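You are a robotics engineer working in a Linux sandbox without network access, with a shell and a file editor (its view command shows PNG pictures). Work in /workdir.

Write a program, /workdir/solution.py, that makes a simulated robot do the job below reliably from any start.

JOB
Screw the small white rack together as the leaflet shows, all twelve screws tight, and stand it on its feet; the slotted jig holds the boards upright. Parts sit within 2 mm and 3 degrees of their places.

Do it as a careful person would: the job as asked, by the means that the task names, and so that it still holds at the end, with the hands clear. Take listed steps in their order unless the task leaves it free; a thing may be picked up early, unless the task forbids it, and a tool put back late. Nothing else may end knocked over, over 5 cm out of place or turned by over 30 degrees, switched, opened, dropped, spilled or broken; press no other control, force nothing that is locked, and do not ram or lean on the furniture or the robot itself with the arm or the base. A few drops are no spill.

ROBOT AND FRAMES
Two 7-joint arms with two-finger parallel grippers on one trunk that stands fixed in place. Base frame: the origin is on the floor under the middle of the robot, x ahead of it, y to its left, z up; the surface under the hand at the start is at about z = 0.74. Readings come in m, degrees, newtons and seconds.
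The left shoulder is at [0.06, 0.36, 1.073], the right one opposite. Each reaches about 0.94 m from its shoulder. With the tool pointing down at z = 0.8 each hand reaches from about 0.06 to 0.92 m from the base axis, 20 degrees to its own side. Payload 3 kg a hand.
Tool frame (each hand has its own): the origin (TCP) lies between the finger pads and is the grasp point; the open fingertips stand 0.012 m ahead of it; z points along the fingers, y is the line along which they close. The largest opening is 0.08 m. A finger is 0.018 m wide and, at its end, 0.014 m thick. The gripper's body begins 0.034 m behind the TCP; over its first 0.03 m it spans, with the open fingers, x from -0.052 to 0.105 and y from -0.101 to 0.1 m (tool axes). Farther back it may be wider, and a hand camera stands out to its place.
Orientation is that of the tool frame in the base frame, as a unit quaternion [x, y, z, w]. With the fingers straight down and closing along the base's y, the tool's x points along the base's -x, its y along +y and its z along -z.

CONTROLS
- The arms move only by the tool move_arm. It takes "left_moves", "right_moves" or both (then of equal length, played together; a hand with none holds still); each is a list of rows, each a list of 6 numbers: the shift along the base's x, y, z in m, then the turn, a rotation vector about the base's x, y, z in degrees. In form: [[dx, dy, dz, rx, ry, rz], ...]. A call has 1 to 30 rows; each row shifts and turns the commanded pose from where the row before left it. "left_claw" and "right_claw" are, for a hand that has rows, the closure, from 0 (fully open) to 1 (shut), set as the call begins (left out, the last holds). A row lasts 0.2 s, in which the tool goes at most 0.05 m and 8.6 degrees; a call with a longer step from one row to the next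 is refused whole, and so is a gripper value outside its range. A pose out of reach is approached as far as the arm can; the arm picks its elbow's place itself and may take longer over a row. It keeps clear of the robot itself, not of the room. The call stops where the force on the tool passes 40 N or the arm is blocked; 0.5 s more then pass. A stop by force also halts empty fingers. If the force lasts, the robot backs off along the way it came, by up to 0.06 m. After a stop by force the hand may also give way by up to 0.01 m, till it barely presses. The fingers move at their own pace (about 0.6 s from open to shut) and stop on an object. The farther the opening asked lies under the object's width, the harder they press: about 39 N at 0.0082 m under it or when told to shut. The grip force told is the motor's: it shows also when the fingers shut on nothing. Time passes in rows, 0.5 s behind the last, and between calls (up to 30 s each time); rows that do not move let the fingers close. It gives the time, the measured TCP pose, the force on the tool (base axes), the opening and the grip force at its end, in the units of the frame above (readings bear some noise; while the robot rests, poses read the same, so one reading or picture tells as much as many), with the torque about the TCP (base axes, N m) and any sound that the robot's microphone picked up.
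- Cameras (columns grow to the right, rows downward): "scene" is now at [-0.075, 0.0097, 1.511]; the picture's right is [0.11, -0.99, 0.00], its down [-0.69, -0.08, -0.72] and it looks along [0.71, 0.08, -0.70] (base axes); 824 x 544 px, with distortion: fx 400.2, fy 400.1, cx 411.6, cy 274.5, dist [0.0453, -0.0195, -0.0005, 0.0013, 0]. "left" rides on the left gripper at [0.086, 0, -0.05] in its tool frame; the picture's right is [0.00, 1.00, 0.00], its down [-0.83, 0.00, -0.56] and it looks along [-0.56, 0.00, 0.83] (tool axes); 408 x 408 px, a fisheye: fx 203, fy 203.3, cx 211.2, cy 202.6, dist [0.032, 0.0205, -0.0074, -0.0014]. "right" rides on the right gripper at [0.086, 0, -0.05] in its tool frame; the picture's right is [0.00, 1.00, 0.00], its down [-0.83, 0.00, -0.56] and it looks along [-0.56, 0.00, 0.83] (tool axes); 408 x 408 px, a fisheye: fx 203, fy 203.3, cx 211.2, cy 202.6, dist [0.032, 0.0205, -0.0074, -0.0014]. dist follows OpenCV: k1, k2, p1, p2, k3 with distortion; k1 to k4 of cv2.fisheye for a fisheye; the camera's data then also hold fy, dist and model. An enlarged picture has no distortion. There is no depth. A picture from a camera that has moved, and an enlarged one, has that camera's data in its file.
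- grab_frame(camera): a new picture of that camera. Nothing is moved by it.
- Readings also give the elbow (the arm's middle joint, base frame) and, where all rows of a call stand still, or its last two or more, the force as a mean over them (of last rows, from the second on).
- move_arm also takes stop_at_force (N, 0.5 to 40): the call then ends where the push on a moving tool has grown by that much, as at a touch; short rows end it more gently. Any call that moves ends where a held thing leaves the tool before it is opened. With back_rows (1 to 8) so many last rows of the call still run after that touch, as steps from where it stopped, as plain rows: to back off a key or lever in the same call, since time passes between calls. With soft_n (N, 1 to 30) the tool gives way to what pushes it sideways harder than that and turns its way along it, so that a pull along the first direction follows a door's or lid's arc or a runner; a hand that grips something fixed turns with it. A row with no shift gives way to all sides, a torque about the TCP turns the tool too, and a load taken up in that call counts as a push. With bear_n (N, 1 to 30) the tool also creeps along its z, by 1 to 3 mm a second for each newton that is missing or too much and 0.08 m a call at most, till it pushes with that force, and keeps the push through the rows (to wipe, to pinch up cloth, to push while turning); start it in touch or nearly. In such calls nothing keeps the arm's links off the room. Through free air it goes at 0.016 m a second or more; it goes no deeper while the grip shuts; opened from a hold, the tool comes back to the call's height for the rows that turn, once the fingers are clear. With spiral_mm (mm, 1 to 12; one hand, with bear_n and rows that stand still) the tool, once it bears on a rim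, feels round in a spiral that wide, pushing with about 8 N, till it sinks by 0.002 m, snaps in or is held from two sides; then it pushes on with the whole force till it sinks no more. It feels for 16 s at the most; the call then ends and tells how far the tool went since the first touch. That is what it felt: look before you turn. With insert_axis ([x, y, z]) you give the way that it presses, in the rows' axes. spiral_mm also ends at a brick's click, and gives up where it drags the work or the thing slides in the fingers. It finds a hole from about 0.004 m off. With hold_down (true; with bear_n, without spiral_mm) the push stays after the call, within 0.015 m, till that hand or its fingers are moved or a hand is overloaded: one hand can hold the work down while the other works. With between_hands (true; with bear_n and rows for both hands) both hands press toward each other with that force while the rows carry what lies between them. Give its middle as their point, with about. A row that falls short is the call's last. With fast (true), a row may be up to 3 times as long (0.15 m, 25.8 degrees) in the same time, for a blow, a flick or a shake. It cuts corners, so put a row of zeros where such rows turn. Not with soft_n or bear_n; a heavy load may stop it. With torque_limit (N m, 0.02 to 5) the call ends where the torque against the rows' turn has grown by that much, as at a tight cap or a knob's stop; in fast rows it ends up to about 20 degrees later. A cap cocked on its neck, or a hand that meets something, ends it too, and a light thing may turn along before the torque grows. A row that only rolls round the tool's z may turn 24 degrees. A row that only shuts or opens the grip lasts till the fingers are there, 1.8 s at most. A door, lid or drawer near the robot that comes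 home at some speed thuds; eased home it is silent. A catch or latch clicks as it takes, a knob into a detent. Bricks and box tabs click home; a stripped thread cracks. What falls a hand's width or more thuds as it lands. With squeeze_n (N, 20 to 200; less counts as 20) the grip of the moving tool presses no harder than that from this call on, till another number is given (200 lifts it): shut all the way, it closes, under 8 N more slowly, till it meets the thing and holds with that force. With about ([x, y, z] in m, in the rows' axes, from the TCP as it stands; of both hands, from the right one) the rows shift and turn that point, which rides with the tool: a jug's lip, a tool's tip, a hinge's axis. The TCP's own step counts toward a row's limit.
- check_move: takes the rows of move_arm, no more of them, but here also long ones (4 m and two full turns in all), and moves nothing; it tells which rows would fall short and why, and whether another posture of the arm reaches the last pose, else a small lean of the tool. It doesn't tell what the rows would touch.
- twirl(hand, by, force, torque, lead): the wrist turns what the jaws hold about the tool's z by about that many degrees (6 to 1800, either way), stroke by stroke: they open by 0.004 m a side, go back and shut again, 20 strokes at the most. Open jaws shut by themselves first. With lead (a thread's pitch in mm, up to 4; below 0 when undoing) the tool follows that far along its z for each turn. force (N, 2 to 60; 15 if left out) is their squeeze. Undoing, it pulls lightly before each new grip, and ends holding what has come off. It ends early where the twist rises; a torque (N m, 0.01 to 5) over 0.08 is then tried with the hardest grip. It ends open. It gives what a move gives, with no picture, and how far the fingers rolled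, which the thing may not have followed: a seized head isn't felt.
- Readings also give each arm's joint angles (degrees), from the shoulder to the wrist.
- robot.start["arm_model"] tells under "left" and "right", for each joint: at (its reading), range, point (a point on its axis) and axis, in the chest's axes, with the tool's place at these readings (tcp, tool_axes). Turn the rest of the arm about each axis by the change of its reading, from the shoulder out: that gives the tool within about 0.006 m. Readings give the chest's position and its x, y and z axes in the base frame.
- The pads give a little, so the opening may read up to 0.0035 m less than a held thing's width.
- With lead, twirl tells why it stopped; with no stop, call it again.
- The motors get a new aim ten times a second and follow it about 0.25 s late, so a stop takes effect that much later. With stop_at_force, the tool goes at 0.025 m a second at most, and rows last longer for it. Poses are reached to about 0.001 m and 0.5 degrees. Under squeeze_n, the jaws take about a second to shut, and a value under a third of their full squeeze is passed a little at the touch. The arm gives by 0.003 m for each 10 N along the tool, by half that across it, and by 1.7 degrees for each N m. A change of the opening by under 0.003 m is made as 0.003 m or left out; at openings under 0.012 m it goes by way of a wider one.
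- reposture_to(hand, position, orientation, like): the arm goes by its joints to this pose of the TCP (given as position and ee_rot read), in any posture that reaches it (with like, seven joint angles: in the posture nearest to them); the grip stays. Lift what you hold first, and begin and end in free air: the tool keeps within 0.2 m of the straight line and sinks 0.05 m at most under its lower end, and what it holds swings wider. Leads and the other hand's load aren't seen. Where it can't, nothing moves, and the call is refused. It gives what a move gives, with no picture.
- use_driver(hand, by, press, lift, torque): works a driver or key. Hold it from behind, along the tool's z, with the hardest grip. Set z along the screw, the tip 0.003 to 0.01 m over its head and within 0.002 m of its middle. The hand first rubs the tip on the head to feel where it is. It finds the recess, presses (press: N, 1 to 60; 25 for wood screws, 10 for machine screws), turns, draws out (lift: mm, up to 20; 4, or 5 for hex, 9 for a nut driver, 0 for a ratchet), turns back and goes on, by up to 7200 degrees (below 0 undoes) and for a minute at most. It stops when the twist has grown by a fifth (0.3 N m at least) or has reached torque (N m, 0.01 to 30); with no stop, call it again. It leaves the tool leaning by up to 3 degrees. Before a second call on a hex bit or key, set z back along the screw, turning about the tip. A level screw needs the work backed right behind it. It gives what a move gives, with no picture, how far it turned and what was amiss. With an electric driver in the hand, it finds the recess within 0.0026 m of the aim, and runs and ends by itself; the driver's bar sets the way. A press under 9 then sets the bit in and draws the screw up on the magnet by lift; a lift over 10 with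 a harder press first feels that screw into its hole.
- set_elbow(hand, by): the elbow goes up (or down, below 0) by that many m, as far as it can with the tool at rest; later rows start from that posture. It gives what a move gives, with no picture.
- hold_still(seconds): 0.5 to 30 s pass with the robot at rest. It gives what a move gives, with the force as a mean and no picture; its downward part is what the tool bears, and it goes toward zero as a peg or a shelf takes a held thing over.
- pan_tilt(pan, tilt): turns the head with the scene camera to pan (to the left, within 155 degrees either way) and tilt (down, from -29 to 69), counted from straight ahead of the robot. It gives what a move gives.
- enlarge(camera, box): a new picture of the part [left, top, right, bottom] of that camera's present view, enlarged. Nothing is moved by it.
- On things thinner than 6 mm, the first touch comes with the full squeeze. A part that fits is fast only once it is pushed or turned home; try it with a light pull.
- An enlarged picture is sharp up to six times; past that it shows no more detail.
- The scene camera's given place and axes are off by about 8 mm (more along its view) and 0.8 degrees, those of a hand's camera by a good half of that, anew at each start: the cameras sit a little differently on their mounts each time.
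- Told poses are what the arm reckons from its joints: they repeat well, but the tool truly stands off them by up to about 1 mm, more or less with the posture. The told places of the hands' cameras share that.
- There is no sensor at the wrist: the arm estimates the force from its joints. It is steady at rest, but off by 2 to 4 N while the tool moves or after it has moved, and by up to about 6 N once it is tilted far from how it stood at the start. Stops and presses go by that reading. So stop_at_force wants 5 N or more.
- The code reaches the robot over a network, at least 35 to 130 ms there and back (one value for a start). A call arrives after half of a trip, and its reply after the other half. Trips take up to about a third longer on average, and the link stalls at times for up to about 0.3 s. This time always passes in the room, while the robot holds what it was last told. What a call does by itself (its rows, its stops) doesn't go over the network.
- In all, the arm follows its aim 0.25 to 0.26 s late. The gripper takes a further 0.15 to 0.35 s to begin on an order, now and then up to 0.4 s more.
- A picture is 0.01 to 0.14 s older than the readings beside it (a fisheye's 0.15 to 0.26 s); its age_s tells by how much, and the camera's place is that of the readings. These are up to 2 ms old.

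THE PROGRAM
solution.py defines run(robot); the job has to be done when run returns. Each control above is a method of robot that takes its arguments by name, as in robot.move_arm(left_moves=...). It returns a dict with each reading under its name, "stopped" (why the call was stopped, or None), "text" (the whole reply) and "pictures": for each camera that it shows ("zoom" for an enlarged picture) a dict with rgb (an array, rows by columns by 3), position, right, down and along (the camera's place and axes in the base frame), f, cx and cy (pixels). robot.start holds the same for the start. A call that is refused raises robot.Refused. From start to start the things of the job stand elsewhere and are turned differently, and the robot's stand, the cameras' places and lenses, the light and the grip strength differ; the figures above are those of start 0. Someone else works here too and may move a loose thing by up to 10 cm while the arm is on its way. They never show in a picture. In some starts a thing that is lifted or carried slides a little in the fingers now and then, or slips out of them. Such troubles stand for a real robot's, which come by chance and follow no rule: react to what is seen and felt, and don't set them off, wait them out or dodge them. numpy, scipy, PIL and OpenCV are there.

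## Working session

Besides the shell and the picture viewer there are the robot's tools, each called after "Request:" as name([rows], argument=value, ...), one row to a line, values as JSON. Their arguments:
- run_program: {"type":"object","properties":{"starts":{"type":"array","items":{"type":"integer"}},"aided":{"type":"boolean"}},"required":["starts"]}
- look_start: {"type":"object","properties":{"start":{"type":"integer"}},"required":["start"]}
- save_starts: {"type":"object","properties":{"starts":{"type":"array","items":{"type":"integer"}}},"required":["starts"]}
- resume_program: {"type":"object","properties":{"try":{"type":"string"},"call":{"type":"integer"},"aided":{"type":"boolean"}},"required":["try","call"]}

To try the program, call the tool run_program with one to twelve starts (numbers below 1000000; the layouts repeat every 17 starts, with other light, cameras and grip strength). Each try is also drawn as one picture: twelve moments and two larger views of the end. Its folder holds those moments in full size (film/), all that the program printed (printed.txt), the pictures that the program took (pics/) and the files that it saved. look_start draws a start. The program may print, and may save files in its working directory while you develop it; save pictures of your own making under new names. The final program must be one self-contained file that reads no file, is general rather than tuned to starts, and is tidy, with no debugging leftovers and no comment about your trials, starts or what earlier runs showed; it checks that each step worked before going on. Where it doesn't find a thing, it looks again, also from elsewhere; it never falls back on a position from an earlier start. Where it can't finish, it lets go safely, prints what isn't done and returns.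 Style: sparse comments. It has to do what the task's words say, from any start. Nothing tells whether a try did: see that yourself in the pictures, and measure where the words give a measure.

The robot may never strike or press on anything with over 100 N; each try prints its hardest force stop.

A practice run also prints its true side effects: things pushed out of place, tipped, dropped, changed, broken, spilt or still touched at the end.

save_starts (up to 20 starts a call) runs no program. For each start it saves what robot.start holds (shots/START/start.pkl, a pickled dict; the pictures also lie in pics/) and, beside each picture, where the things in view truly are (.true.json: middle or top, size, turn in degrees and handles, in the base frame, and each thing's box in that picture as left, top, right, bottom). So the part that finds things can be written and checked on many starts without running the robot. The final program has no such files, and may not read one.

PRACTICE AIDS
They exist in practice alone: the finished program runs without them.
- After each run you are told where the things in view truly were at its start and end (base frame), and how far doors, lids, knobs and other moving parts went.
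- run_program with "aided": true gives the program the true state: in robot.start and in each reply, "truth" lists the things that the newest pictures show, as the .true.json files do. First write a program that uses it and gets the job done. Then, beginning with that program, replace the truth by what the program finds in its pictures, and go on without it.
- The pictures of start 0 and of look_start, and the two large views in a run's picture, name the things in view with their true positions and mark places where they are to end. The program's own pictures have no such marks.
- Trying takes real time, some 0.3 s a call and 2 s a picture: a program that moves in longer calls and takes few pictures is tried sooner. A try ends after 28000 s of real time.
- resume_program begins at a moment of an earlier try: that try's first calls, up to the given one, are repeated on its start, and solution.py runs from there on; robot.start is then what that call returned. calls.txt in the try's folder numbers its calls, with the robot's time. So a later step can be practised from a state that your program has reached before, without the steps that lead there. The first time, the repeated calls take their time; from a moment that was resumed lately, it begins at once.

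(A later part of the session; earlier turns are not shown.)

```bash
cd /workdir && wc -l src/*.py dev/* && cat src/a_geometry.py src/b_arm.py
```

```text
  190 src/a_geometry.py
  233 src/b_arm.py
   56 src/c_view.py
  123 src/d_shapes.py
  195 src/e_find.py
  111 src/e_screws.py
  212 src/f_bench.py
  144 src/g_stock.py
  161 src/h_parts.py
  187 src/i_screws.py
   21 src/j_driving.py
    3 dev/b.sh
   26 dev/bench0.py
    3 dev/e.sh
   33 dev/kin0.py
   78 dev/lib0.py
   11 dev/mont.py
   12 dev/more0.py
   37 dev/off.py
   52 dev/rec.py
    6 dev/show.py
   27 dev/view0.py
    2 dev/x.sh
 1923 total
"""Assemble the desk rack: boards into the jig, frames on top, twelve screws, then stand it up."""
import itertools

import cv2
import numpy as np
from scipy.optimize import least_squares
from scipy.spatial.transform import Rotation

X, Y, Z = np.eye(3)


class Trouble(Exception):
    """A step did not work out."""


class Bump(Trouble):
    """A move was stopped or fell short."""


class Lost(Trouble):
    """The held thing left the fingers."""


# ---------------------------------------------------------------- geometry

def unit(v):
    v = np.asarray(v, float)
    return v / np.linalg.norm(v, axis=-1, keepdims=True)


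def wrap(degrees, period=360):
    return (degrees + period / 2) % period - period / 2


def whole_steps(values, step):
    return np.round(values / step - 0.05 * np.sign(values)) * step


def spin(degrees):
    return Rotation.from_rotvec(np.asarray(degrees, float), degrees=True).as_matrix()


def spin_of(matrix):
    return Rotation.from_matrix(matrix).as_rotvec(degrees=True)


def spin_between(a, b):
    axis = np.cross(unit(a), unit(b))
    sine = np.linalg.norm(axis)
    return spin(axis / max(sine, 1e-12) * np.degrees(np.arctan2(sine, unit(a) @ unit(b))))


def heading(v):
    return np.degrees(np.arctan2(v[1], v[0]))


def level(yaw):
    return np.array([np.cos(np.radians(yaw)), np.sin(np.radians(yaw)), 0.0])


def attitude(yaw=0, tilt=0, roll=0):
    """Fingers down, pitched toward the heading; with roll 0 the camera is on the near side."""
    return spin(Z * yaw) @ spin(-Y * tilt) @ np.diag([-1.0, 1, -1]) @ spin(Z * roll)


class Pose:
    def __init__(self, p=(0, 0, 0), R=None):
        self.p = np.array(p, float)
        self.R = np.eye(3) if R is None else np.array(R, float)

    @staticmethod
    def flat(x, y, z, yaw):
        return Pose((x, y, z), spin(Z * yaw))

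    @staticmethod
    def holding(local, place, R):
        """The pose with axes R that has its point `local` at `place`."""
        return Pose(np.asarray(place) - R @ np.asarray(local), R)

    def __call__(self, points):
        return self.p + np.asarray(points, float) @ self.R.T

    def __matmul__(self, other):
        return Pose(self(other.p), self.R @ other.R)

    def __add__(self, shift):
        return Pose(self.p + shift, self.R)

    def __sub__(self, shift):
        return Pose(self.p - shift, self.R)

    @property
    def yaw(self):
        return heading(self.R[:, 0])

    def local(self, points):
        return (np.asarray(points, float) - self.p) @ self.R

    def inverse(self):
        return Pose(-self.p @ self.R, self.R.T)

    def at_height(self, z):
        return Pose((self.p[0], self.p[1], z), self.R)

    def turned(self, R, about=None):
        about = self.p if about is None else about
        return Pose(about + R @ (self.p - about), R @ self.R)

    def nudged(self, six):
        """Shifted (m) and turned (degrees) in its own axes."""
        return self @ Pose(six[:3], spin(six[3:]))

    def apart(self, other):
        return np.linalg.norm(other.p - self.p), np.linalg.norm(spin_of(other.R @ self.R.T))

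    def toward(self, other, step, turn, about=(0, 0, 0)):
        """Poses on the way to another; the own point `about` goes straight."""
        start, end, twist = self(about), other(about), spin_of(other.R @ self.R.T)
        angle = np.linalg.norm(twist)
        way = np.linalg.norm(end - start) + np.radians(angle) * np.linalg.norm(about)
        count = max(1, int(np.ceil(max(way / step, angle / turn))))
        return [Pose.holding(about, start + (end - start) * k, spin(twist * k) @ self.R)
                for k in np.arange(1, count + 1) / count]


class Boxes:
    """Oriented boxes: middles, axes and half sizes."""

    def __init__(self, *spans):
        spans = np.array(spans, float).reshape(-1, 3, 2)
        self.c, self.h = spans.mean(2), np.ptp(spans, axis=2) / 2
        self.R = np.tile(np.eye(3), (len(spans), 1, 1))

    @staticmethod
    def of(c, R, h):
        boxes = Boxes()
        boxes.c, boxes.R, boxes.h = c, R, h
        return boxes

    def __add__(self, other):
        return Boxes.of(*(np.concatenate([getattr(self, k), getattr(other, k)]) for k in 'cRh'))

    def at(self, pose):
        return Boxes.of(pose(self.c), pose.R @ self.R, self.h)

    def grown(self, margin):
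        return Boxes.of(self.c, self.R, self.h + margin)

    def corners(self):
        signs = np.array(list(itertools.product((-1, 1), repeat=3)))
        return (self.c[:, None] + np.einsum('bij,bkj->bki', self.R, self.h[:, None] * signs)).reshape(-1, 3)

    def gap(self, other):
        """A lower bound of the distance to the other boxes, by separating axes."""
        if not len(self.c) or not len(other.c):
            return 1.0
        C = np.einsum('aki,bkj->abij', self.R, other.R)
        t = np.einsum('aki,abk->abi', self.R, other.c[None] - self.c[:, None])
        A, ha, hb = abs(C), self.h[:, None], other.h[None]
        gaps = np.maximum((abs(t) - ha - (A * hb[:, :, None]).sum(3)).max(2),
                          (abs((C * t[..., None]).sum(2)) - hb - (A * ha[..., None]).sum(2)).max(2))
        a, b = np.nonzero(gaps < 0.03)
        if len(a):
            C, A, t, ha, hb = C[a, b], A[a, b], t[a, b, :, None], self.h[a, :, None], other.h[b, None]
            i, j = [1, 2, 0], [2, 0, 1]
            cross = (abs(t[:, j] * C[:, i] - t[:, i] * C[:, j]) - ha[:, i] * A[:, j] - ha[:, j] * A[:, i]
                     - hb[..., i] * A[..., j] - hb[..., j] * A[..., i])
            sine = np.sqrt(np.maximum(1 - C * C, 0))
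            cross = np.where(sine > 0.02, cross / np.maximum(sine, 0.02), -1)
            gaps[a, b] = np.maximum(gaps[a, b], cross.max((1, 2)))
        return gaps.min()

    def edges(self):
        """Each edge as its two ends and the outward normals of its two faces."""
        found = []
        for c, R, h in zip(self.c, self.R, self.h):
            for axis, s, t in itertools.product(range(3), (-1, 1), (-1, 1)):
                i, j = (axis + 1) % 3, (axis + 2) % 3
                middle = c + s * h[i] * R[:, i] + t * h[j] * R[:, j]
                found.append([middle - h[axis] * R[:, axis], middle + h[axis] * R[:, axis], s * R[:, i], t * R[:, j]])
        return np.array(found)

    def hide(self, eye, points):
        """Which of the points lie behind a box, seen from the eye."""
        start = np.einsum('bki,bk->bi', self.R, eye - self.c)[None]
        way = np.einsum('bki,nk->nbi', self.R, points - eye)
        way = np.where(abs(way) < 1e-9, 1e-9, way)
        near, far = (-self.h + 3e-4 - start) / way, (self.h - 3e-4 - start) / way
        enter, leave = np.minimum(near, far).max(2), np.maximum(near, far).min(2)
        return ((enter < leave) & (enter < 1) & (leave > 0)).any(1)


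# ---------------------------------------------------------------- the arms

JOINT_RANGE = np.array([[-164, 164], [-99, 99], [-164, 164], [38, 174], [-164, 164], [-33, 179], [-209, 119.0]])
UPPER_ARM, FOREARM, WRIST = np.array([[0.0825, 0, 0.316], [-0.0825, 0, 0.384], [-0.088, 0, 0.207]])
FINGERTIP = 0.012
OPEN = 0.08
CAMERA = Pose((0.0863, 0, -0.0506), spin(-Y * 34.24) @ spin(Z * 90))
HAND = Boxes([(-0.023, 0.023), (-0.104, 0.104), (-0.07, -0.034)],
             [(-0.031, 0.031), (-0.104, 0.104), (-0.125, -0.07)],
             [(-0.053, -0.02), (-0.018, 0.018), (-0.084, -0.044)],
             [(0.02, 0.085), (-0.009, 0.009), (-0.1, -0.068)],
             [(-0.046, 0.046), (-0.046, 0.046), (-0.3, -0.11)],
             [(-0.075, 0.075), (-0.1, 0.1), (-0.16, -0.11)]
             ) + Boxes([(-0.0135, 0.0135), (-0.0135, 0.0135), (-0.026, 0.0)]).at(CAMERA)


def fingers(width):
    spans = [[(-0.009, 0.009), (0, 0.0148), (-0.006, FINGERTIP)],
             [(-0.01, 0.01), (0, 0.02), (-0.016, -0.006)],
             [(-0.0105, 0.0105), (0, 0.026), (-0.034, -0.016)]]
    one = Boxes(*spans).at(Pose(Y * width / 2))
    return one + one.at(Pose(R=spin(Z * 180)))


def reach_down(R):
    """How far the fingers reach below the TCP in this attitude."""
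    return -fingers(0).at(Pose(R=R)).corners()[:, 2].min()


def turn_z(angle):
    c, s, zero = np.cos(angle), np.sin(angle), np.zeros_like(angle)
    return np.stack([c, -s, zero, s, c, zero, zero, zero, zero + 1], -1).reshape(np.shape(angle) + (3, 3))


def turn_y(angle):
    c, s, zero = np.cos(angle), np.sin(angle), np.zeros_like(angle)
    return np.stack([c, zero, s, zero, zero + 1, zero, -s, zero, c], -1).reshape(np.shape(angle) + (3, 3))


class Linkage:
    """Kinematics of one arm; sign is +1 for the right one."""

    def __init__(self, sign):
        self.sign = sign
        self.shoulder = np.array([0.06, -0.36 * sign, 1.073])

    def frames(self, joints):
        q, s = np.radians(joints), self.sign
        upper = turn_z(s * q[0]) @ turn_y(q[1]) @ turn_z(s * q[2])
        fore = upper @ turn_y(q[3])
        last = fore @ turn_z(s * q[4]) @ turn_y(q[5])
        elbow = self.shoulder + upper @ UPPER_ARM
        wrist = elbow + fore @ FOREARM
        return (Pose(wrist, fore), Pose(wrist, fore @ turn_z(s * q[4])), Pose(wrist, last),
                Pose(wrist + last @ WRIST, last @ turn_z(s * q[6])))

    def boxes(self, joints):
        fore, tube, last, _ = self.frames(joints)
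        side = sorted(self.sign * np.array([-0.06, 0.125]))
        return (Boxes([(-0.06, 0.15), (-0.08, 0.08), (-0.45, -0.22)]).at(fore)
                + Boxes([(-0.058, 0.058), side, (-0.24, 0.055)]).at(tube)
                + Boxes([(-0.09, 0.05), (-0.05, 0.05), (-0.05, 0.055)]).at(last))

    def postures(self, pose, margin=4):
        """All joint sets that reach the pose, one for each step of the last joint."""
        s, q7 = self.sign, np.radians(np.arange(-208, 119, 1.0))
        last = pose.R @ turn_z(-s * q7)
        back = np.einsum('nij,ni->nj', last, self.shoulder - pose.p + last @ WRIST)
        a, b = np.linalg.norm(UPPER_ARM), np.linalg.norm(FOREARM)
        cosine = ((back * back).sum(1) - a * a - b * b) / (2 * a * b)
        q4 = np.arccos(np.clip(cosine, -1, 1)) + np.arcsin(UPPER_ARM[0] / a) - np.arcsin(FOREARM[0] / b)
        seen = -FOREARM - turn_y(-q4) @ UPPER_ARM
        share = seen[:, 2] / np.hypot(back[:, 0], back[:, 2])
        good = (abs(cosine) < 1) & (abs(share) < 1)
        q7, last, back, q4, seen, share = (v[good] for v in (q7, last, back, q4, seen, share))
        found = []
        for branch in (1, -1):
            q6 = np.arctan2(-back[:, 0], back[:, 2]) + branch * np.arccos(share)
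            u = np.einsum('nij,nj->ni', turn_y(q6), back)
            q5 = np.arctan2(seen[:, 1], seen[:, 0]) - np.arctan2(u[:, 1], u[:, 0])
            upper = last @ turn_y(-q6) @ turn_z(-q5) @ turn_y(-q4)
            for e in (1, -1):
                found.append(np.c_[s * np.arctan2(e * upper[:, 1, 2], e * upper[:, 0, 2]),
                                   e * np.arccos(np.clip(upper[:, 2, 2], -1, 1)),
                                   s * np.arctan2(e * upper[:, 2, 1], -e * upper[:, 2, 0]), q4, s * q5, q6, q7])
        joints = np.degrees(np.vstack(found))
        joints[:, :6] = wrap(joints[:, :6])
        return joints[((joints > JOINT_RANGE[:, 0] + margin) & (joints < JOINT_RANGE[:, 1] - margin)).all(1)]

    def easy(self, pose, margin=4):
        """The posture with the elbow up and the wrist unflipped, or None."""
        joints = self.postures(pose, margin)
        joints = joints[(abs(joints[:, 4]) < 75) & (abs(joints[:, 2]) < 50) & (abs(joints[:, 0]) < 75)]
        return joints[(joints[:, 2] ** 2 + 0.1 * joints[:, 4] ** 2).argmin()] if len(joints) else None

    def roomy(self, pose):
        """Postures far from the joints' limits and from a straight wrist, the best first."""
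        joints = self.postures(pose)
        slack = np.minimum(joints - JOINT_RANGE[:, 0], JOINT_RANGE[:, 1] - joints)
        cost = ((np.maximum(30 - slack, 0) ** 2).sum(1) + np.maximum(30 - joints[:, 5], 0) ** 2
                + 0.1 * joints[:, 2] ** 2 + 0.05 * joints[:, 0] ** 2)
        return joints[cost.argsort()]

    def nearest(self, pose, start):
        joints = self.postures(pose, 1)
        return joints[((joints - start) ** 2).sum(1).argmin()] if len(joints) else None


class Arm:
    def __init__(self, bench, side):
        self.bench, self.side = bench, side
        self.links = Linkage(1 if side == 'right' else -1)
        self.mount = CAMERA
        self.held, self.grip, self.held_width = None, Pose(), 0.0
        self.offset = np.zeros(3)
        self.aim = self.told

    def reading(self, name):
        return self.bench.state[f'{self.side}_{name}']

    @property
    def told(self):
        return Pose(self.offset + self.reading('position'), Rotation.from_quat(self.reading('ee_rot')).as_matrix())

    @property
    def joints(self):
        return np.array(self.reading('joint angles'))

    @property
    def flipped(self):
        return abs(self.joints[4]) > 85 or abs(self.joints[2]) > 60

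    @property
    def width(self):
        return self.reading('grip_width')

    @property
    def force(self):
        return np.array(self.reading('ft_force'))

    def hand(self, pose, width=None, load=True):
        load = self.held.shape.solid.at(self.grip) if self.held and load else Boxes()
        return (HAND + fingers(self.width if width is None else width) + load).at(pose)

    def carrying(self, pose):
        """The tool pose that puts the held thing at a pose."""
        return pose @ self.grip.inverse()

    def check_hold(self):
        if self.held:
            self.held.pose = self.told @ self.grip
            if self.width < 0.55 * self.held_width:
                name, self.held = self.held.shape.name, None
                raise Lost(f'the {name} slipped from the {self.side} hand')

    def take(self, thing, width, slack=0.004, **options):
        """Shut the fingers on a thing that is so wide."""
        self.move(width=0, **options)
        if not width - slack < self.width < width + slack / 2:
            raise Trouble(f'the fingers missed the {thing.shape.name} (opening {self.width * 1000:.1f} mm)')
        self.held, self.grip, self.held_width = thing, self.told.inverse() @ thing.pose, self.width

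    def release(self, width):
        self.check_hold()
        self.held = None
        self.move(width=width)

    def body(self):
        return self.hand(self.told) + self.links.boxes(self.joints)

    def move(self, *poses, width=None, step=0.045, turn=8.0, rest=0, about=(0, 0, 0), feel=False, **options):
        """Go through the poses. With `feel`, a stop is told instead of raised."""
        path = [self.aim]
        for pose in poses:
            path += path[-1].toward(pose, step, turn, about)
        rows = [[*map(float, b.p - a.p), *map(float, spin_of(b.R @ a.R.T))] for a, b in zip(path, path[1:])]
        rows += [[0.0] * 6] * max(rest, 0 if rows else 1)
        if width is not None:
            options[f'{self.side}_claw'] = float(np.clip(1 - width / OPEN, 0, 1))
        for first in range(0, len(rows), 30):
            stopped = self.bench.call('move_arm', **{f'{self.side}_moves': rows[first:first + 30]}, **options)['stopped']
            self.aim = self.told if stopped else path[min(first + 30, len(path) - 1)]
            self.check_hold()
            if stopped:
                if feel:
                    return stopped
                raise Bump(stopped)
        distance, angle = self.aim.apart(self.told)
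        if not feel and (distance > 0.012 or angle > 5):
            self.aim = self.told
            raise Bump(f'the {self.side} arm fell short by {distance * 1000:.0f} mm, {angle:.0f} degrees')
        return None

    def settle(self, goal, about=(0, 0, 0), tries=2):
        """Close in on a pose by the steady camera data; the arm goes in steps of 1 mm and half a degree."""
        for _ in range(tries):
            now = self.exact()
            twist = whole_steps(spin_of(goal.R @ now.R.T), 0.5)
            shift = whole_steps(goal(about) - now.turned(spin(twist))(about), 0.001)
            if not twist.any() and not shift.any():
                return
            self.move(self.aim.turned(spin(twist)) + shift, step=0.01, rest=2)

    def back_off(self, shift, **options):
        """Leave a contact, where the commanded pose has run ahead of the tool."""
        self.move(self.aim + shift, feel=True, **options)
        self.aim = self.told

    def reposture(self, pose, joints):
        reply = self.bench.call('reposture_to', hand=self.side, position=(pose.p - self.offset).tolist(),
                                orientation=Rotation.from_matrix(pose.R).as_quat().tolist(), like=joints.tolist())
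        self.aim = self.told
        self.check_hold()
        if reply['stopped']:
            raise Bump(reply['stopped'])

    def look(self, points, pad=8):
        """An enlarged picture of the hand camera that takes in the points."""
        lens = self.bench.lens[self.side]
        local = (self.told @ self.mount).local(np.reshape(points, (-1, 3)))
        radius = np.hypot(local[:, 0], local[:, 1]) + 1e-9
        angle = np.minimum(np.arctan2(radius, local[:, 2]), 1.2)
        angle *= 1 + sum(k * angle ** (2 * n + 2) for n, k in enumerate(lens['dist']))
        pixels = np.array([lens['cx'], lens['cy']]) + lens['f'] * local[:, :2] * (angle / radius)[:, None]
        view = View(self.bench.enlarge(self.side, pixels, pad), self.mount)
        self.offset += view.tool.p - self.told.p
        return view

    def exact(self):
        """The tool's pose by the camera's data, which are steadier than the readings."""
        return self.look(self.told(Z * FINGERTIP)).tool
```

```bash
cd /workdir && cat src/c_view.py src/d_shapes.py
```

```text
# ---------------------------------------------------------------- pictures

class View:
    """An undistorted picture with its camera's pose."""

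    def __init__(self, picture, mount=None):
        self.rgb = np.asarray(picture['rgb'])
        self.f, self.c = picture['f'], np.array([picture['cx'], picture['cy']])
        axes = np.c_[picture['right'], picture['down'], picture['along']]
        self.pose = Pose(picture['position'], Rotation.from_matrix(axes).as_matrix())
        self.tool = self.pose @ CAMERA.inverse()
        if mount is not None:
            self.pose = self.tool @ mount
        self.log = np.log(self.rgb.astype(np.float32) + 12)

    def project(self, points):
        local = self.pose.local(points)
        return self.c + self.f * local[..., :2] / np.maximum(local[..., 2:], 1e-4)

    def rays(self, pixels):
        flat = (np.asarray(pixels, float) - self.c) / self.f
        return unit(np.concatenate([flat, np.ones_like(flat[..., :1])], -1) @ self.pose.R.T)

    def hit(self, pixels, point, normal=Z):
        """Where the pixels' rays meet a plane."""
        rays = self.rays(pixels)
        return self.pose.p + rays * (((point - self.pose.p) @ normal) / (rays @ normal))[..., None]

    def sees(self, points, border=2):
        pixels = self.project(points)
        return ((pixels > border) & (pixels < np.array(self.rgb.shape[1::-1]) - 1 - border)).all(-1)

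    def scale(self, point):
        """Pixels to the metre at a point."""
        return self.f / self.pose.local(point)[..., 2]

    def sample(self, pixels, image=None):
        pixels = np.asarray(pixels, np.float32)
        return cv2.remap(self.log if image is None else image, pixels[..., 0], pixels[..., 1], cv2.INTER_LINEAR,
                         borderMode=cv2.BORDER_REPLICATE)

    def plan(self, points):
        """The picture (log of RGB) at a grid of points, smoothed to suit the grid."""
        rows, columns = points.shape[:2]
        pitch = np.linalg.norm(points[0, 1] - points[0, 0]) * abs(self.scale(points[rows // 2, columns // 2]))
        image = cv2.GaussianBlur(self.log, (0, 0), min(0.4 * pitch, 5)) if pitch > 1.3 else None
        return self.sample(self.project(points), image)


def grid(pose, half, pitch):
    """Points on the pose's xy plane; rows run along its y, columns along its x."""
    nx, ny = (int(round(h / pitch)) for h in np.broadcast_to(half, 2))
    y, x = np.mgrid[-ny:ny + 1, -nx:nx + 1] * pitch
    return pose(np.dstack([x, y, np.zeros_like(x)]))


# ---------------------------------------------------------------- the things

THICK = 0.014
BOARD_LENGTH, BOARD_WIDTH = 0.17, 0.095
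PITCH = 0.1
JIG_HEIGHT, SLOT_DEPTH = 0.04, 0.032
CLEATS = 0.018
PLATE, BLOCK, STAND = 0.008, 0.028, 0.07
DRIVER_HOLE = np.array([0.093, 0.045, PLATE])
HAND_DRIVER = Boxes([(0.075, 0.112), (-0.063, -0.027), (STAND, 0.2)])
SCREW_LENGTH, HEAD_RADIUS, SHANK_RADIUS = 0.03, 0.00385, 0.00175
COUNTERSINK, PILOT = 0.0042, 0.0015
HOLES = np.array([(u, v, 0) for u in (-PITCH, 0, PITCH) for v in (-0.028, 0.028)])


def loop(corners, z=0.0, closed=True):
    """Edges on an upward face, in the form of Boxes.edges."""
    corners = [np.array([*c, z]) for c in corners]
    return np.array([[a, b, Z, Z] for a, b in zip(corners, corners[1:] + corners[:closed])])


def line(a, b):
    return loop([a, b], closed=False)


def rectangle(x, y, z=0.0):
    return loop([(x[0], y[0]), (x[1], y[0]), (x[1], y[1]), (x[0], y[1])], z)


class Shape:
    """solid: for clearance; outline and stripes (light or dark): to search by; edges and holes: to measure by."""

    def __init__(self, name, solid, outline=np.zeros((0, 4, 3)), edges=None, stripes=None, holes=(), radius=0.0):
        self.name, self.solid, self.outline, self.edges = name, solid, outline, edges
        self.holes, self.radius = np.reshape(holes, (-1, 3)), radius
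        self.cues = [('edge', outline[:, :2])] + [(kind, lines[:, :2]) for kind, lines in (stripes or {}).items()]
        if len(holes):
            self.cues.append(('spot', np.stack([self.holes, self.holes + X * 1e-3], 1)))


class Thing:
    def __init__(self, shape, pose):
        self.shape, self.pose = shape, pose

    @property
    def solid(self):
        return self.shape.solid.at(self.pose)

    def corners(self, margin=0.01):
        return self.solid.grown(margin).corners()


def frame_shape(name, hand):
    """Origin on the outer face over the middle rung, x toward the top; the round corner is at y of sign `hand`."""
    def rail(inset):
        side, top, radius = 0.0625 - inset, 0.175 - inset, 0.05 - inset
        arc = [(0.125 + radius * np.sin(a), hand * (0.0125 + radius * np.cos(a))) for a in np.linspace(0, np.pi / 2, 7)]
        return loop([(-0.132, hand * side), *arc, (top, -hand * side), (-0.132, -hand * side)], closed=False)

    rungs = [line((u + side, -0.0485), (u + side, 0.0485)) for u in (-PITCH, 0, PITCH) for side in (-0.008, 0.008)]
    outline = np.vstack([rail(0), rail(THICK), *rungs])
    depth = (-THICK, 0)
    solid = Boxes([(-0.135, 0.175), (0.0485, 0.0625), depth], [(-0.135, 0.175), (-0.0625, -0.0485), depth],
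                  [(0.135, 0.175), (-0.0625, 0.0625), depth],
                  *([(u - 0.008, u + 0.008), (-0.0485, 0.0485), depth] for u in (-PITCH, 0, PITCH)))
    return Shape(name, solid, outline, outline, {'light': rail(THICK / 2)}, HOLES, COUNTERSINK)


def board_shape(name, places):
    """Boards on their long edge, origin in the middle, x along them."""
    length, top = (-BOARD_LENGTH / 2, BOARD_LENGTH / 2), BOARD_WIDTH / 2
    across = [(y - THICK / 2, y + THICK / 2) for y in places]
    solid = Boxes(*([length, y, (-top, top)] for y in across))
    tops = np.vstack([loop([(length[0], y), (length[1], y)], top, False) for y in places])
    return Shape(name, solid, np.vstack([rectangle(length, y, top) for y in across]), solid.edges(), {'light': tops})


def shelves_shape():
    """The standing boards in the axes of a frame on them, origin in the middle of their upper ends."""
    across, wide = [(u - THICK / 2, u + THICK / 2) for u in (-PITCH, 0, PITCH)], (-BOARD_WIDTH / 2, BOARD_WIDTH / 2)
    edges = Boxes(*([u, wide, (-0.08, 0)] for u in across)).edges()
    shape = Shape('boards', Boxes(*([u, wide, (-BOARD_LENGTH, 0)] for u in across)),
                  np.vstack([rectangle(u, wide) for u in across]), edges[edges[:, :2, 2].max(1) > -0.01])
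    shape.holes, shape.radius = HOLES, PILOT
    return shape


def jig_shape():
    """Origin in the middle of the top, slots along x."""
    solid = Boxes([(-0.06, 0.06), (-0.135, 0.135), (-JIG_HEIGHT, 0)])
    slots = np.vstack([rectangle((-0.049, 0.049), (y - 0.0085, y + 0.0085)) for y in (-PITCH, 0, PITCH)])
    shade = np.vstack([line((-0.045, y), (0.045, y)) for y in (-PITCH, 0, PITCH)])
    return Shape('jig', solid, np.vstack([rectangle((-0.06, 0.06), (-0.135, 0.135)), slots]),
                 np.vstack([solid.edges(), slots]), {'dark': shade})


def holder_shape():
    """Origin on the table under the middle, x toward the drivers."""
    block, stand = [(-0.1375, -0.0025), (-0.09, 0.09)], [(0.061, 0.125), (-0.08, 0.08)]
    solid = Boxes([(-0.145, 0.145), (-0.09, 0.09), (0, PLATE)], [*block, (PLATE, BLOCK)], [*stand, (PLATE, STAND)])
    holes = [(-0.07 + 0.045 * i, 0.045 * j, BLOCK) for i in (-1, 0, 1) for j in (-1.5, -0.5, 0.5, 1.5)]
    around = np.array([-0.005, 0.005])
    return Shape('holder', solid, np.vstack([rectangle(*block, BLOCK), rectangle(*stand, STAND)]), solid.edges(),
                 {'orange': rectangle(DRIVER_HOLE[0] + around, DRIVER_HOLE[1] + around, 0.17)}, holes, 0.00225)


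def driver_shape():
    """The electric driver, origin at the tip of its bit, z toward the handle."""
    body = Boxes([(-0.021, 0.021), (-0.021, 0.021), (0.112, 0.22)])
    solid = body + Boxes([(-0.028, 0.028), (-0.018, 0.018), (0.084, 0.112)], [(-0.006, 0.006), (-0.006, 0.006), (0, 0.084)])
    return Shape('driver', solid, rectangle((-0.021, 0.021), (-0.021, 0.021), 0.22), body.edges(),
                 {'orange': rectangle((-0.012, 0.012), (-0.012, 0.012), 0.22)})


FRAMES = frame_shape('first frame', -1), frame_shape('second frame', 1)
BOARD, BOARDS = board_shape('board', [0]), board_shape('boards', [-0.05, 0, 0.05])
SHELVES, JIG, HOLDER, DRIVER = shelves_shape(), jig_shape(), holder_shape(), driver_shape()
SCREW = Shape('screw', Boxes([(-HEAD_RADIUS, HEAD_RADIUS)] * 2 + [(-0.003, 0)],
                             [(-SHANK_RADIUS, SHANK_RADIUS)] * 2 + [(-SCREW_LENGTH, -0.003)]))
LADDER = Shape('frame', Boxes(), FRAMES[0].outline[abs(FRAMES[0].outline[:, :2, 0]).max(1) < 0.135], None,
               {'light': np.vstack([line((-0.13, v), (0.13, v)) for v in (-0.0555, 0.0555)])}, HOLES)
```

```bash
cd /workdir && cat src/e_find.py src/e_screws.py
```

```text
# ---------------------------------------------------------------- finding and measuring

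def cue_map(kind, views, points):
    """How clearly each point of a plane shows an edge (as a doubled angle), a stripe, a spot or orange."""
    pitch = np.linalg.norm(points[0, 1] - points[0, 0])
    total, count = np.zeros(points.shape[:2] + (2,), np.float32), np.zeros(points.shape[:2], np.float32)
    for view in views:
        plan, seen = view.plan(points), view.sees(points, 6)
        if kind == 'edge':
            plan = cv2.GaussianBlur(plan, (0, 0), 0.7)
            gx, gy = (cv2.Sobel(plan, cv2.CV_32F, *order, scale=1 / 8) for order in ((1, 0), (0, 1)))
            xx, yy, xy = (gx * gx).sum(2), (gy * gy).sum(2), (gx * gy).sum(2)
            total += np.dstack([xx - yy, 2 * xy]) * (seen / (xx + yy + 0.07 ** 2))[..., None]
        elif kind == 'orange':
            total[..., 0] += np.clip((plan[..., 0] - plan[..., 1] - 0.45) / 0.15, 0, 1) * seen
        else:
            window = np.ones((2 * int((0.007 if kind == 'spot' else 0.017) / pitch) + 1,) * 2, np.uint8)
            if kind == 'light':
                relief = cv2.morphologyEx(plan[..., 2], cv2.MORPH_TOPHAT, window)
            else:
                relief = cv2.morphologyEx(plan.mean(2), cv2.MORPH_BLACKHAT, window)
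            total[..., 0] += np.minimum(relief / 0.4, 1) * seen
        count += seen
    return total / np.maximum(count, 1)[..., None]


def stencil(kind, lines, side):
    """The pattern that lines (in pixels from the middle) leave on a cue map, less its surroundings."""
    image = np.zeros((2 * side + 1, 2 * side + 1, 2), np.float32)
    for a, b in lines:
        length = np.linalg.norm(b - a)
        x, y = np.round(np.linspace(a, b, 1 + int(2 * length))[:, :2] + side).astype(int).T
        value = -level(2 * heading(b - a)) if kind == 'edge' else X
        np.add.at(image, (y, x), value[:2] * length / len(x))
    blur = {'edge': 3.5, 'spot': 3.5, 'orange': 30}.get(kind, 7)
    return cv2.GaussianBlur(image, (0, 0), 0.8) - 0.8 * cv2.GaussianBlur(image, (0, 0), blur)


def search(shape, views, centre, half, yaws, pitch=0.002, count=1):
    """The best flat poses, with their scores, of a shape whose origin is near `centre`, at that height."""
    side = int(np.linalg.norm(shape.outline[:, :2, :2], axis=2).max() / pitch) + 12
    layers = []
    for kind, lines in shape.cues:
        weight = pitch / np.linalg.norm(lines[:, 1] - lines[:, 0], axis=1).sum() / len(shape.cues)
        for z in np.unique(lines[:, 0, 2]):
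            points = grid(Pose(centre + Z * z), np.add(half, side * pitch), pitch)
            layers.append((kind, lines[lines[:, 0, 2] == z] / pitch, cue_map(kind, views, points) * weight))
    best = turns = None
    for yaw in yaws:
        score = sum(cv2.matchTemplate(np.float32(cues), stencil(kind, lines @ spin(Z * yaw).T, side), cv2.TM_CCORR)
                    for kind, lines, cues in layers)
        if best is None:
            best, turns = score, np.full(score.shape, float(yaw))
        turns[score > best] = yaw
        best = np.maximum(best, score)
    found = []
    for _ in range(count):
        row, column = np.unravel_index(best.argmax(), best.shape)
        x, y = centre[:2] + (np.array([column, row]) - (np.array(best.shape[::-1]) - 1) / 2) * pitch
        found.append((Pose.flat(x, y, centre[2], turns[row, column]), float(best[row, column])))
        cv2.circle(best, (int(column), int(row)), int(0.06 / pitch), -1, -1)
    return found


def locate(shape, views, centre, half, yaw=0, turn=90, count=3):
    """A coarse search, then a fine one at the likeliest places; gives poses and scores, the best first."""
    rough = search(shape, views, centre, half, yaw + np.arange(-turn, turn + 1, 4.0), 0.004, count)
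    fine = [search(shape, views, pose.p, (0.01, 0.01), pose.yaw + np.array([-3, -1, 1, 3]))[0] for pose, _ in rough]
    return sorted(fine, key=lambda found: -found[1])


def identify_frame(views, pose):
    """Which frame has its holes at the pose, and its pose the right way round."""
    def likeness(choice):
        rail = choice[0].cues[1][1]
        points = np.linspace(rail[:, 0], rail[:, 1], 200).reshape(-1, 3)
        points = choice[1](points[points[:, 0] > 0.14])
        tones = [view.sample(view.project(points[view.sees(points)])[None])[0, :, 2]
                 for view in views if view.sees(points).any()]
        return np.mean(np.concatenate(tones)) if tones else 0.0

    return max(itertools.product(FRAMES, (pose, pose.turned(spin(Z * 180)))), key=likeness)


def edge_marks(view, shape, pose, reach, cover=Boxes(), spacing=0.004):
    """Points of the shape's visible edges, with the edge found beside each in the picture."""
    eye = pose.local(view.pose.p)
    points, ways = [], []
    for a, b, *normals in shape.edges:
        if max(unit(eye - (a + b) / 2) @ normal for normal in normals) > 0.03:
            count = max(1, int(np.linalg.norm(b - a) / spacing))
            points.append(a + (b - a) * (np.arange(count)[:, None] + 0.5) / count)
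            ways.append(np.tile(unit(b - a), (count, 1)))
    return trace(view, pose, np.vstack(points), np.vstack(ways), reach, shape.solid.at(pose) + cover)


def trace(view, pose, points, ways, reach, cover, dark=False):
    """Find the edges that run along `ways` beside the points; with `dark`, those that are dark on one given side."""
    keep = view.sees(pose(points), 5) & ~cover.hide(view.pose.p, pose(points))
    if not keep.any():
        return None
    points, ways = points[keep], ways[keep]
    pixels, scale = view.project(pose(points)), view.scale(pose(points))
    along = unit(view.project(pose(points + ways * 1e-3)) - pixels)
    across = along[:, ::-1] * [-1, 1]
    span = np.maximum(reach * scale, 2.5)
    offsets = np.linspace(-1.25, 1.25, 41) * span[:, None]
    line = pixels[:, None] + offsets[..., None] * across[:, None]
    half = np.maximum(span / 16, 0.8)[:, None, None] * across[:, None]
    slope = sum(view.sample(line + side + half) - view.sample(line + side - half)
                for side in (along[:, None] * k for k in (-2, -1, 0, 1, 2))) / 5
    slope = np.maximum(slope.mean(2), 0) if dark else np.linalg.norm(slope, axis=2)
    peak = 1 + (slope * np.exp(-0.7 * (offsets / span[:, None]) ** 2))[:, 1:-1].argmax(1)
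    rows = np.arange(len(peak))
    left, top, right = (slope[rows, peak + k] for k in (-1, 0, 1))
    shift = offsets[rows, peak] + span / 16 * np.clip((right - left) / (4 * top - 2 * left - 2 * right + 1e-9), -1, 1)
    weight = np.clip(top / 0.2, 0, 1) * (top > 0.05)
    return points, pixels + shift[:, None] * across, across / scale[:, None], weight


def find_hole(view, pose, radius, reach):
    """The pixel of the middle of a dark disc near the origin of a pose, on its xy plane, or None."""
    pitch = radius / 8
    points = grid(pose, reach + 2 * radius, pitch)
    if not view.sees(pose(np.array([[1, 0, 0], [-1, 0, 0], [0, 1, 0], [0, -1, 0]]) * radius * 1.3)).all():
        return None
    plan = view.plan(points).mean(2)
    y, x = np.mgrid[-14:15, -14:15]
    distance = np.hypot(x, y)
    inner, outer = distance < 7.5, (distance > 9) & (distance < 13)
    match = cv2.matchTemplate(plan, np.float32(outer / outer.sum() - inner / inner.sum()), cv2.TM_CCORR)
    _, contrast, _, place = cv2.minMaxLoc(match)
    if contrast < 0.3:
        return None
    middle = np.array(place) + 14.0
    light = np.exp(plan)
    angles = np.linspace(0, 2 * np.pi, 40, endpoint=False)
    spokes, radii = np.c_[np.cos(angles), np.sin(angles)], np.linspace(4, 12, 33)
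    for _ in range(2):
        profile = view.sample(middle + spokes[:, None] * radii[:, None], light)
        slope = np.maximum(np.diff(profile, axis=1), 0) ** 2 + 1e-9
        rim = slope @ (radii[1:] + radii[:-1]) / 2 / slope.sum(1)
        circle = least_squares(lambda v: spokes @ v[:2] + v[2] - rim, [0, 0, 8], loss='cauchy', f_scale=0.3)
        middle = middle + circle.x[:2]
    if abs(circle.x[2] - 8) > 2 or np.median(abs(circle.fun)) > 0.6:
        return None
    return view.project(pose([*((middle - (np.array(plan.shape) - 1) / 2) * pitch), 0]))


def hole_marks(view, shape, pose, reach, cover=Boxes()):
    """Like edge_marks, two marks for each hole that shows."""
    marks = []
    for hole in shape.holes[~cover.hide(view.pose.p, pose(shape.holes))]:
        pixel = find_hole(view, pose @ Pose(hole), shape.radius, reach)
        if pixel is not None:
            marks += [(hole, pixel, axis / view.scale(pose(hole)), 1.0) for axis in np.eye(2)]
    return tuple(map(np.array, zip(*marks))) if marks else None


def misfit(view, marks, pose):
    points, pixels, across, _ = marks
    return ((view.project(pose(points)) - pixels) * across).sum(1)


def freedom(pose, shifts=(), turns=()):
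    """Unit steps of a pose along and about directions of the base frame."""
    return np.array([np.r_[way @ pose.R * 1e-3, 0, 0, 0] for way in shifts]
                    + [np.r_[0, 0, 0, way @ pose.R * 0.5] for way in turns])


FREE = np.diag([1e-3] * 3 + [0.5] * 3)
FLAT, LEVEL = FREE[[0, 1, 5]], FREE[[0, 1, 2, 5]]


def refine(shape, views, pose, free=FLAT, reaches=(0.006, 0.003, 0.0015, 0.001), marker=edge_marks, cover=Boxes()):
    """Fit the pose to the pictures; gives it with the share of marks that agree, and their number."""
    share, agreed = 0.0, 0
    for reach in reaches:
        seen = [(view, marks) for view in views if (marks := marker(view, shape, pose, reach, cover))]
        if not seen:
            return pose, 0.0, 0
        weight = np.concatenate([marks[3] for _, marks in seen])

        def errors(change):
            moved = pose.nudged(change @ free)
            return np.r_[np.concatenate([misfit(view, marks, moved) for view, marks in seen]) * weight / reach,
                         change * 2e-5 / reach]

        fit = least_squares(errors, np.zeros(len(free)), loss='cauchy', f_scale=0.25, max_nfev=12)
        pose = pose.nudged(fit.x @ free)
        good = (weight > 0) & (abs(fit.fun[:len(weight)]) < 0.5 * weight)
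        share, agreed = good.mean(), int(good.sum())
    return pose, share, agreed


# ---------------------------------------------------------------- seeing screws

TIP = np.array([0, 0, -SCREW_LENGTH])


def screw_at(head, tip):
    return Pose(head, spin_between(Z, np.subtract(head, tip) + 1e-9))


def screw_marks(view, shape, pose, reach, cover=Boxes()):
    """Marks on a screw's silhouette: the rim of the head, both sides of the shank and the tip."""
    eye = unit(pose.local(view.pose.p))
    side = unit(np.cross(Z, eye) + 1e-9)
    far = np.cross(Z, side) * np.sign(eye[2])
    points, outward = [], []
    for angle in np.radians(np.arange(-75, 76, 15)):
        spoke = far * np.cos(angle) + side * np.sin(angle)
        normal = np.cross(eye, np.cross(Z, spoke))
        points.append(spoke * HEAD_RADIUS - Z * 0.0005 * (eye[2] < 0))
        outward.append(normal * np.sign(normal @ (spoke + Z * 0.3)))
    slant = np.sqrt(1 - eye[2] ** 2)
    for depth, sign in itertools.product(np.arange(0.005, 0.026, 0.002), (-1, 1)):
        if depth * slant > HEAD_RADIUS * abs(eye[2]) + 0.001:
            points.append(side * sign * SHANK_RADIUS - Z * depth)
            outward.append(side * sign)
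    if slant > 0.4:
        points += [TIP + Z * 0.0005] * 2
        outward += [eye * eye[2] - Z] * 2
    return trace(view, pose, np.array(points), unit(np.cross(outward, -eye)), reach, cover, dark=True)


def darkness(view, points, pitch):
    plan = view.plan(points).mean(2)
    window = cv2.getStructuringElement(cv2.MORPH_ELLIPSE, (int(0.011 / pitch) | 1,) * 2)
    return np.clip((cv2.morphologyEx(plan, cv2.MORPH_BLACKHAT, window) - 0.15) / 0.5, 0, 1)


def screw_stencil(yaw, pitch):
    """A lying screw from above with its head in the middle, less its surroundings."""
    side = int(0.036 / pitch)
    y, x = np.mgrid[-side:side + 1, -side:side + 1] * pitch
    along, across = np.moveaxis(np.dstack([x, y]) @ spin(Z * yaw)[:2, :2], 2, 0)
    radius = np.interp(along, [-0.0008, 0, 0.001, 0.004, 0.025, SCREW_LENGTH],
                       [-1e-3, HEAD_RADIUS, HEAD_RADIUS, SHANK_RADIUS, SHANK_RADIUS, 0], right=-1e-3)
    body = np.float32(np.clip((radius - abs(across)) / pitch + 0.5, 0, 1) * (1 + (along < 0.004)))
    return (body - 0.7 * cv2.GaussianBlur(body, (0, 0), 0.002 / pitch)) / body.sum()


def lying_screws(views, centre, half, cover, pitch=0.0008):
    """Likely poses of screws that lie on the level of `centre`, with their scores."""
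    points = grid(Pose(centre + Z * 0.0027), np.add(half, 0.036), pitch)
    total, count = np.zeros((2,) + points.shape[:2], np.float32)
    for view in views:
        hidden = cover.hide(view.pose.p, points[::3, ::3].reshape(-1, 3)).reshape(points[::3, ::3].shape[:2])
        seen = view.sees(points, 4) & ~np.kron(hidden, np.ones((3, 3), bool))[:len(points), :points.shape[1]]
        total += darkness(view, points, pitch) * seen
        count += seen
    yaws = np.arange(0, 360, 7.5)
    scores = np.array([cv2.matchTemplate(total / np.maximum(count, 1), screw_stencil(yaw, pitch), cv2.TM_CCORR)
                       for yaw in yaws])
    best = scores.max(0)
    side = (len(points) - len(best)) // 2
    found = []
    for row, column in zip(*np.nonzero((best > 0.25) & (best >= cv2.dilate(best, np.ones((7, 7)))))):
        head, way = points[row + side, column + side], level(yaws[scores[:, row, column].argmax()])
        found.append((screw_at(head + Z * 0.001, head + way * SCREW_LENGTH - Z * 0.002), best[row, column]))
    return found


def likeness(views, pose, cover=Boxes()):
    """How much darker than their surroundings the parts of a screw at this pose are, from 0 to 1."""
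    total, count = np.zeros((2, 10))
    for view in views:
        eye = unit(pose.local(view.pose.p))
        side, slant = unit(np.cross(Z, eye) + 1e-9), max(np.sqrt(1 - eye[2] ** 2), 0.3)
        pairs = [(sign * side * inner - Z * depth, sign * side * outer - Z * depth) for sign in (-1, 1)
                 for depth, inner, outer in ((0.0007, 0.0027, 0.0055), (0.009, 0, 0.0034), (0.016, 0, 0.0034), (0.024, 0, 0.003))]
        pairs += [(-Z * 0.001, Z * (HEAD_RADIUS * abs(eye[2]) + 0.002) / slant), (TIP + Z * 0.004, TIP - Z * 0.003 / slant)]
        points = pose(np.array(pairs))
        seen = (view.sees(points) & ~cover.hide(view.pose.p, points[:, 0])[:, None]).all(1)
        tones = view.sample(view.project(points)).mean(2)
        total += np.clip((tones[:, 1] - tones[:, 0]) / 0.45, 0, 1) * seen
        count += seen
    weight = np.array([2, 1, 1, 1, 2, 1, 1, 1, 2, 2])
    return (total / np.maximum(count, 1)) @ weight / weight.sum()


def fit_screw(views, pose, cover=Boxes(), free=FREE[:5], reaches=(0.003, 0.0015, 0.0008)):
    """The pose that fits the views best, with its likeness."""
    near = [view for view in views if view.sees(pose(TIP / 2))]
    fitted = refine(SCREW, near, pose, free, reaches, screw_marks, cover)[0]
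    return fitted, likeness(near, fitted, cover) * (fitted.apart(pose)[0] < 0.012)


def overlap(screw, other):
    """The share of a screw's length that runs inside another."""
    distances = np.linalg.norm(screw(np.linspace(0, TIP, 11))[:, None] - other(np.linspace(0, TIP, 31)), axis=2)
    return (distances.min(1) < 0.003).mean()


def head_shows(views, head, cover=Boxes()):
    """How clearly the dark head of an upright screw shows at a place, from 0 to 1."""
    spokes = np.array([level(yaw) for yaw in range(0, 360, 20)])
    shares = []
    for view in views:
        if view.sees(head + spokes * 0.007).all() and not cover.hide(view.pose.p, head[None])[0]:
            inner, outer = view.sample(view.project(head + spokes * np.array([0.0022, 0.0065])[:, None, None])).mean(2)
            shares.append((np.median(outer) - inner > 0.35).mean())
    return np.mean(shares) if shares else 0.0
```

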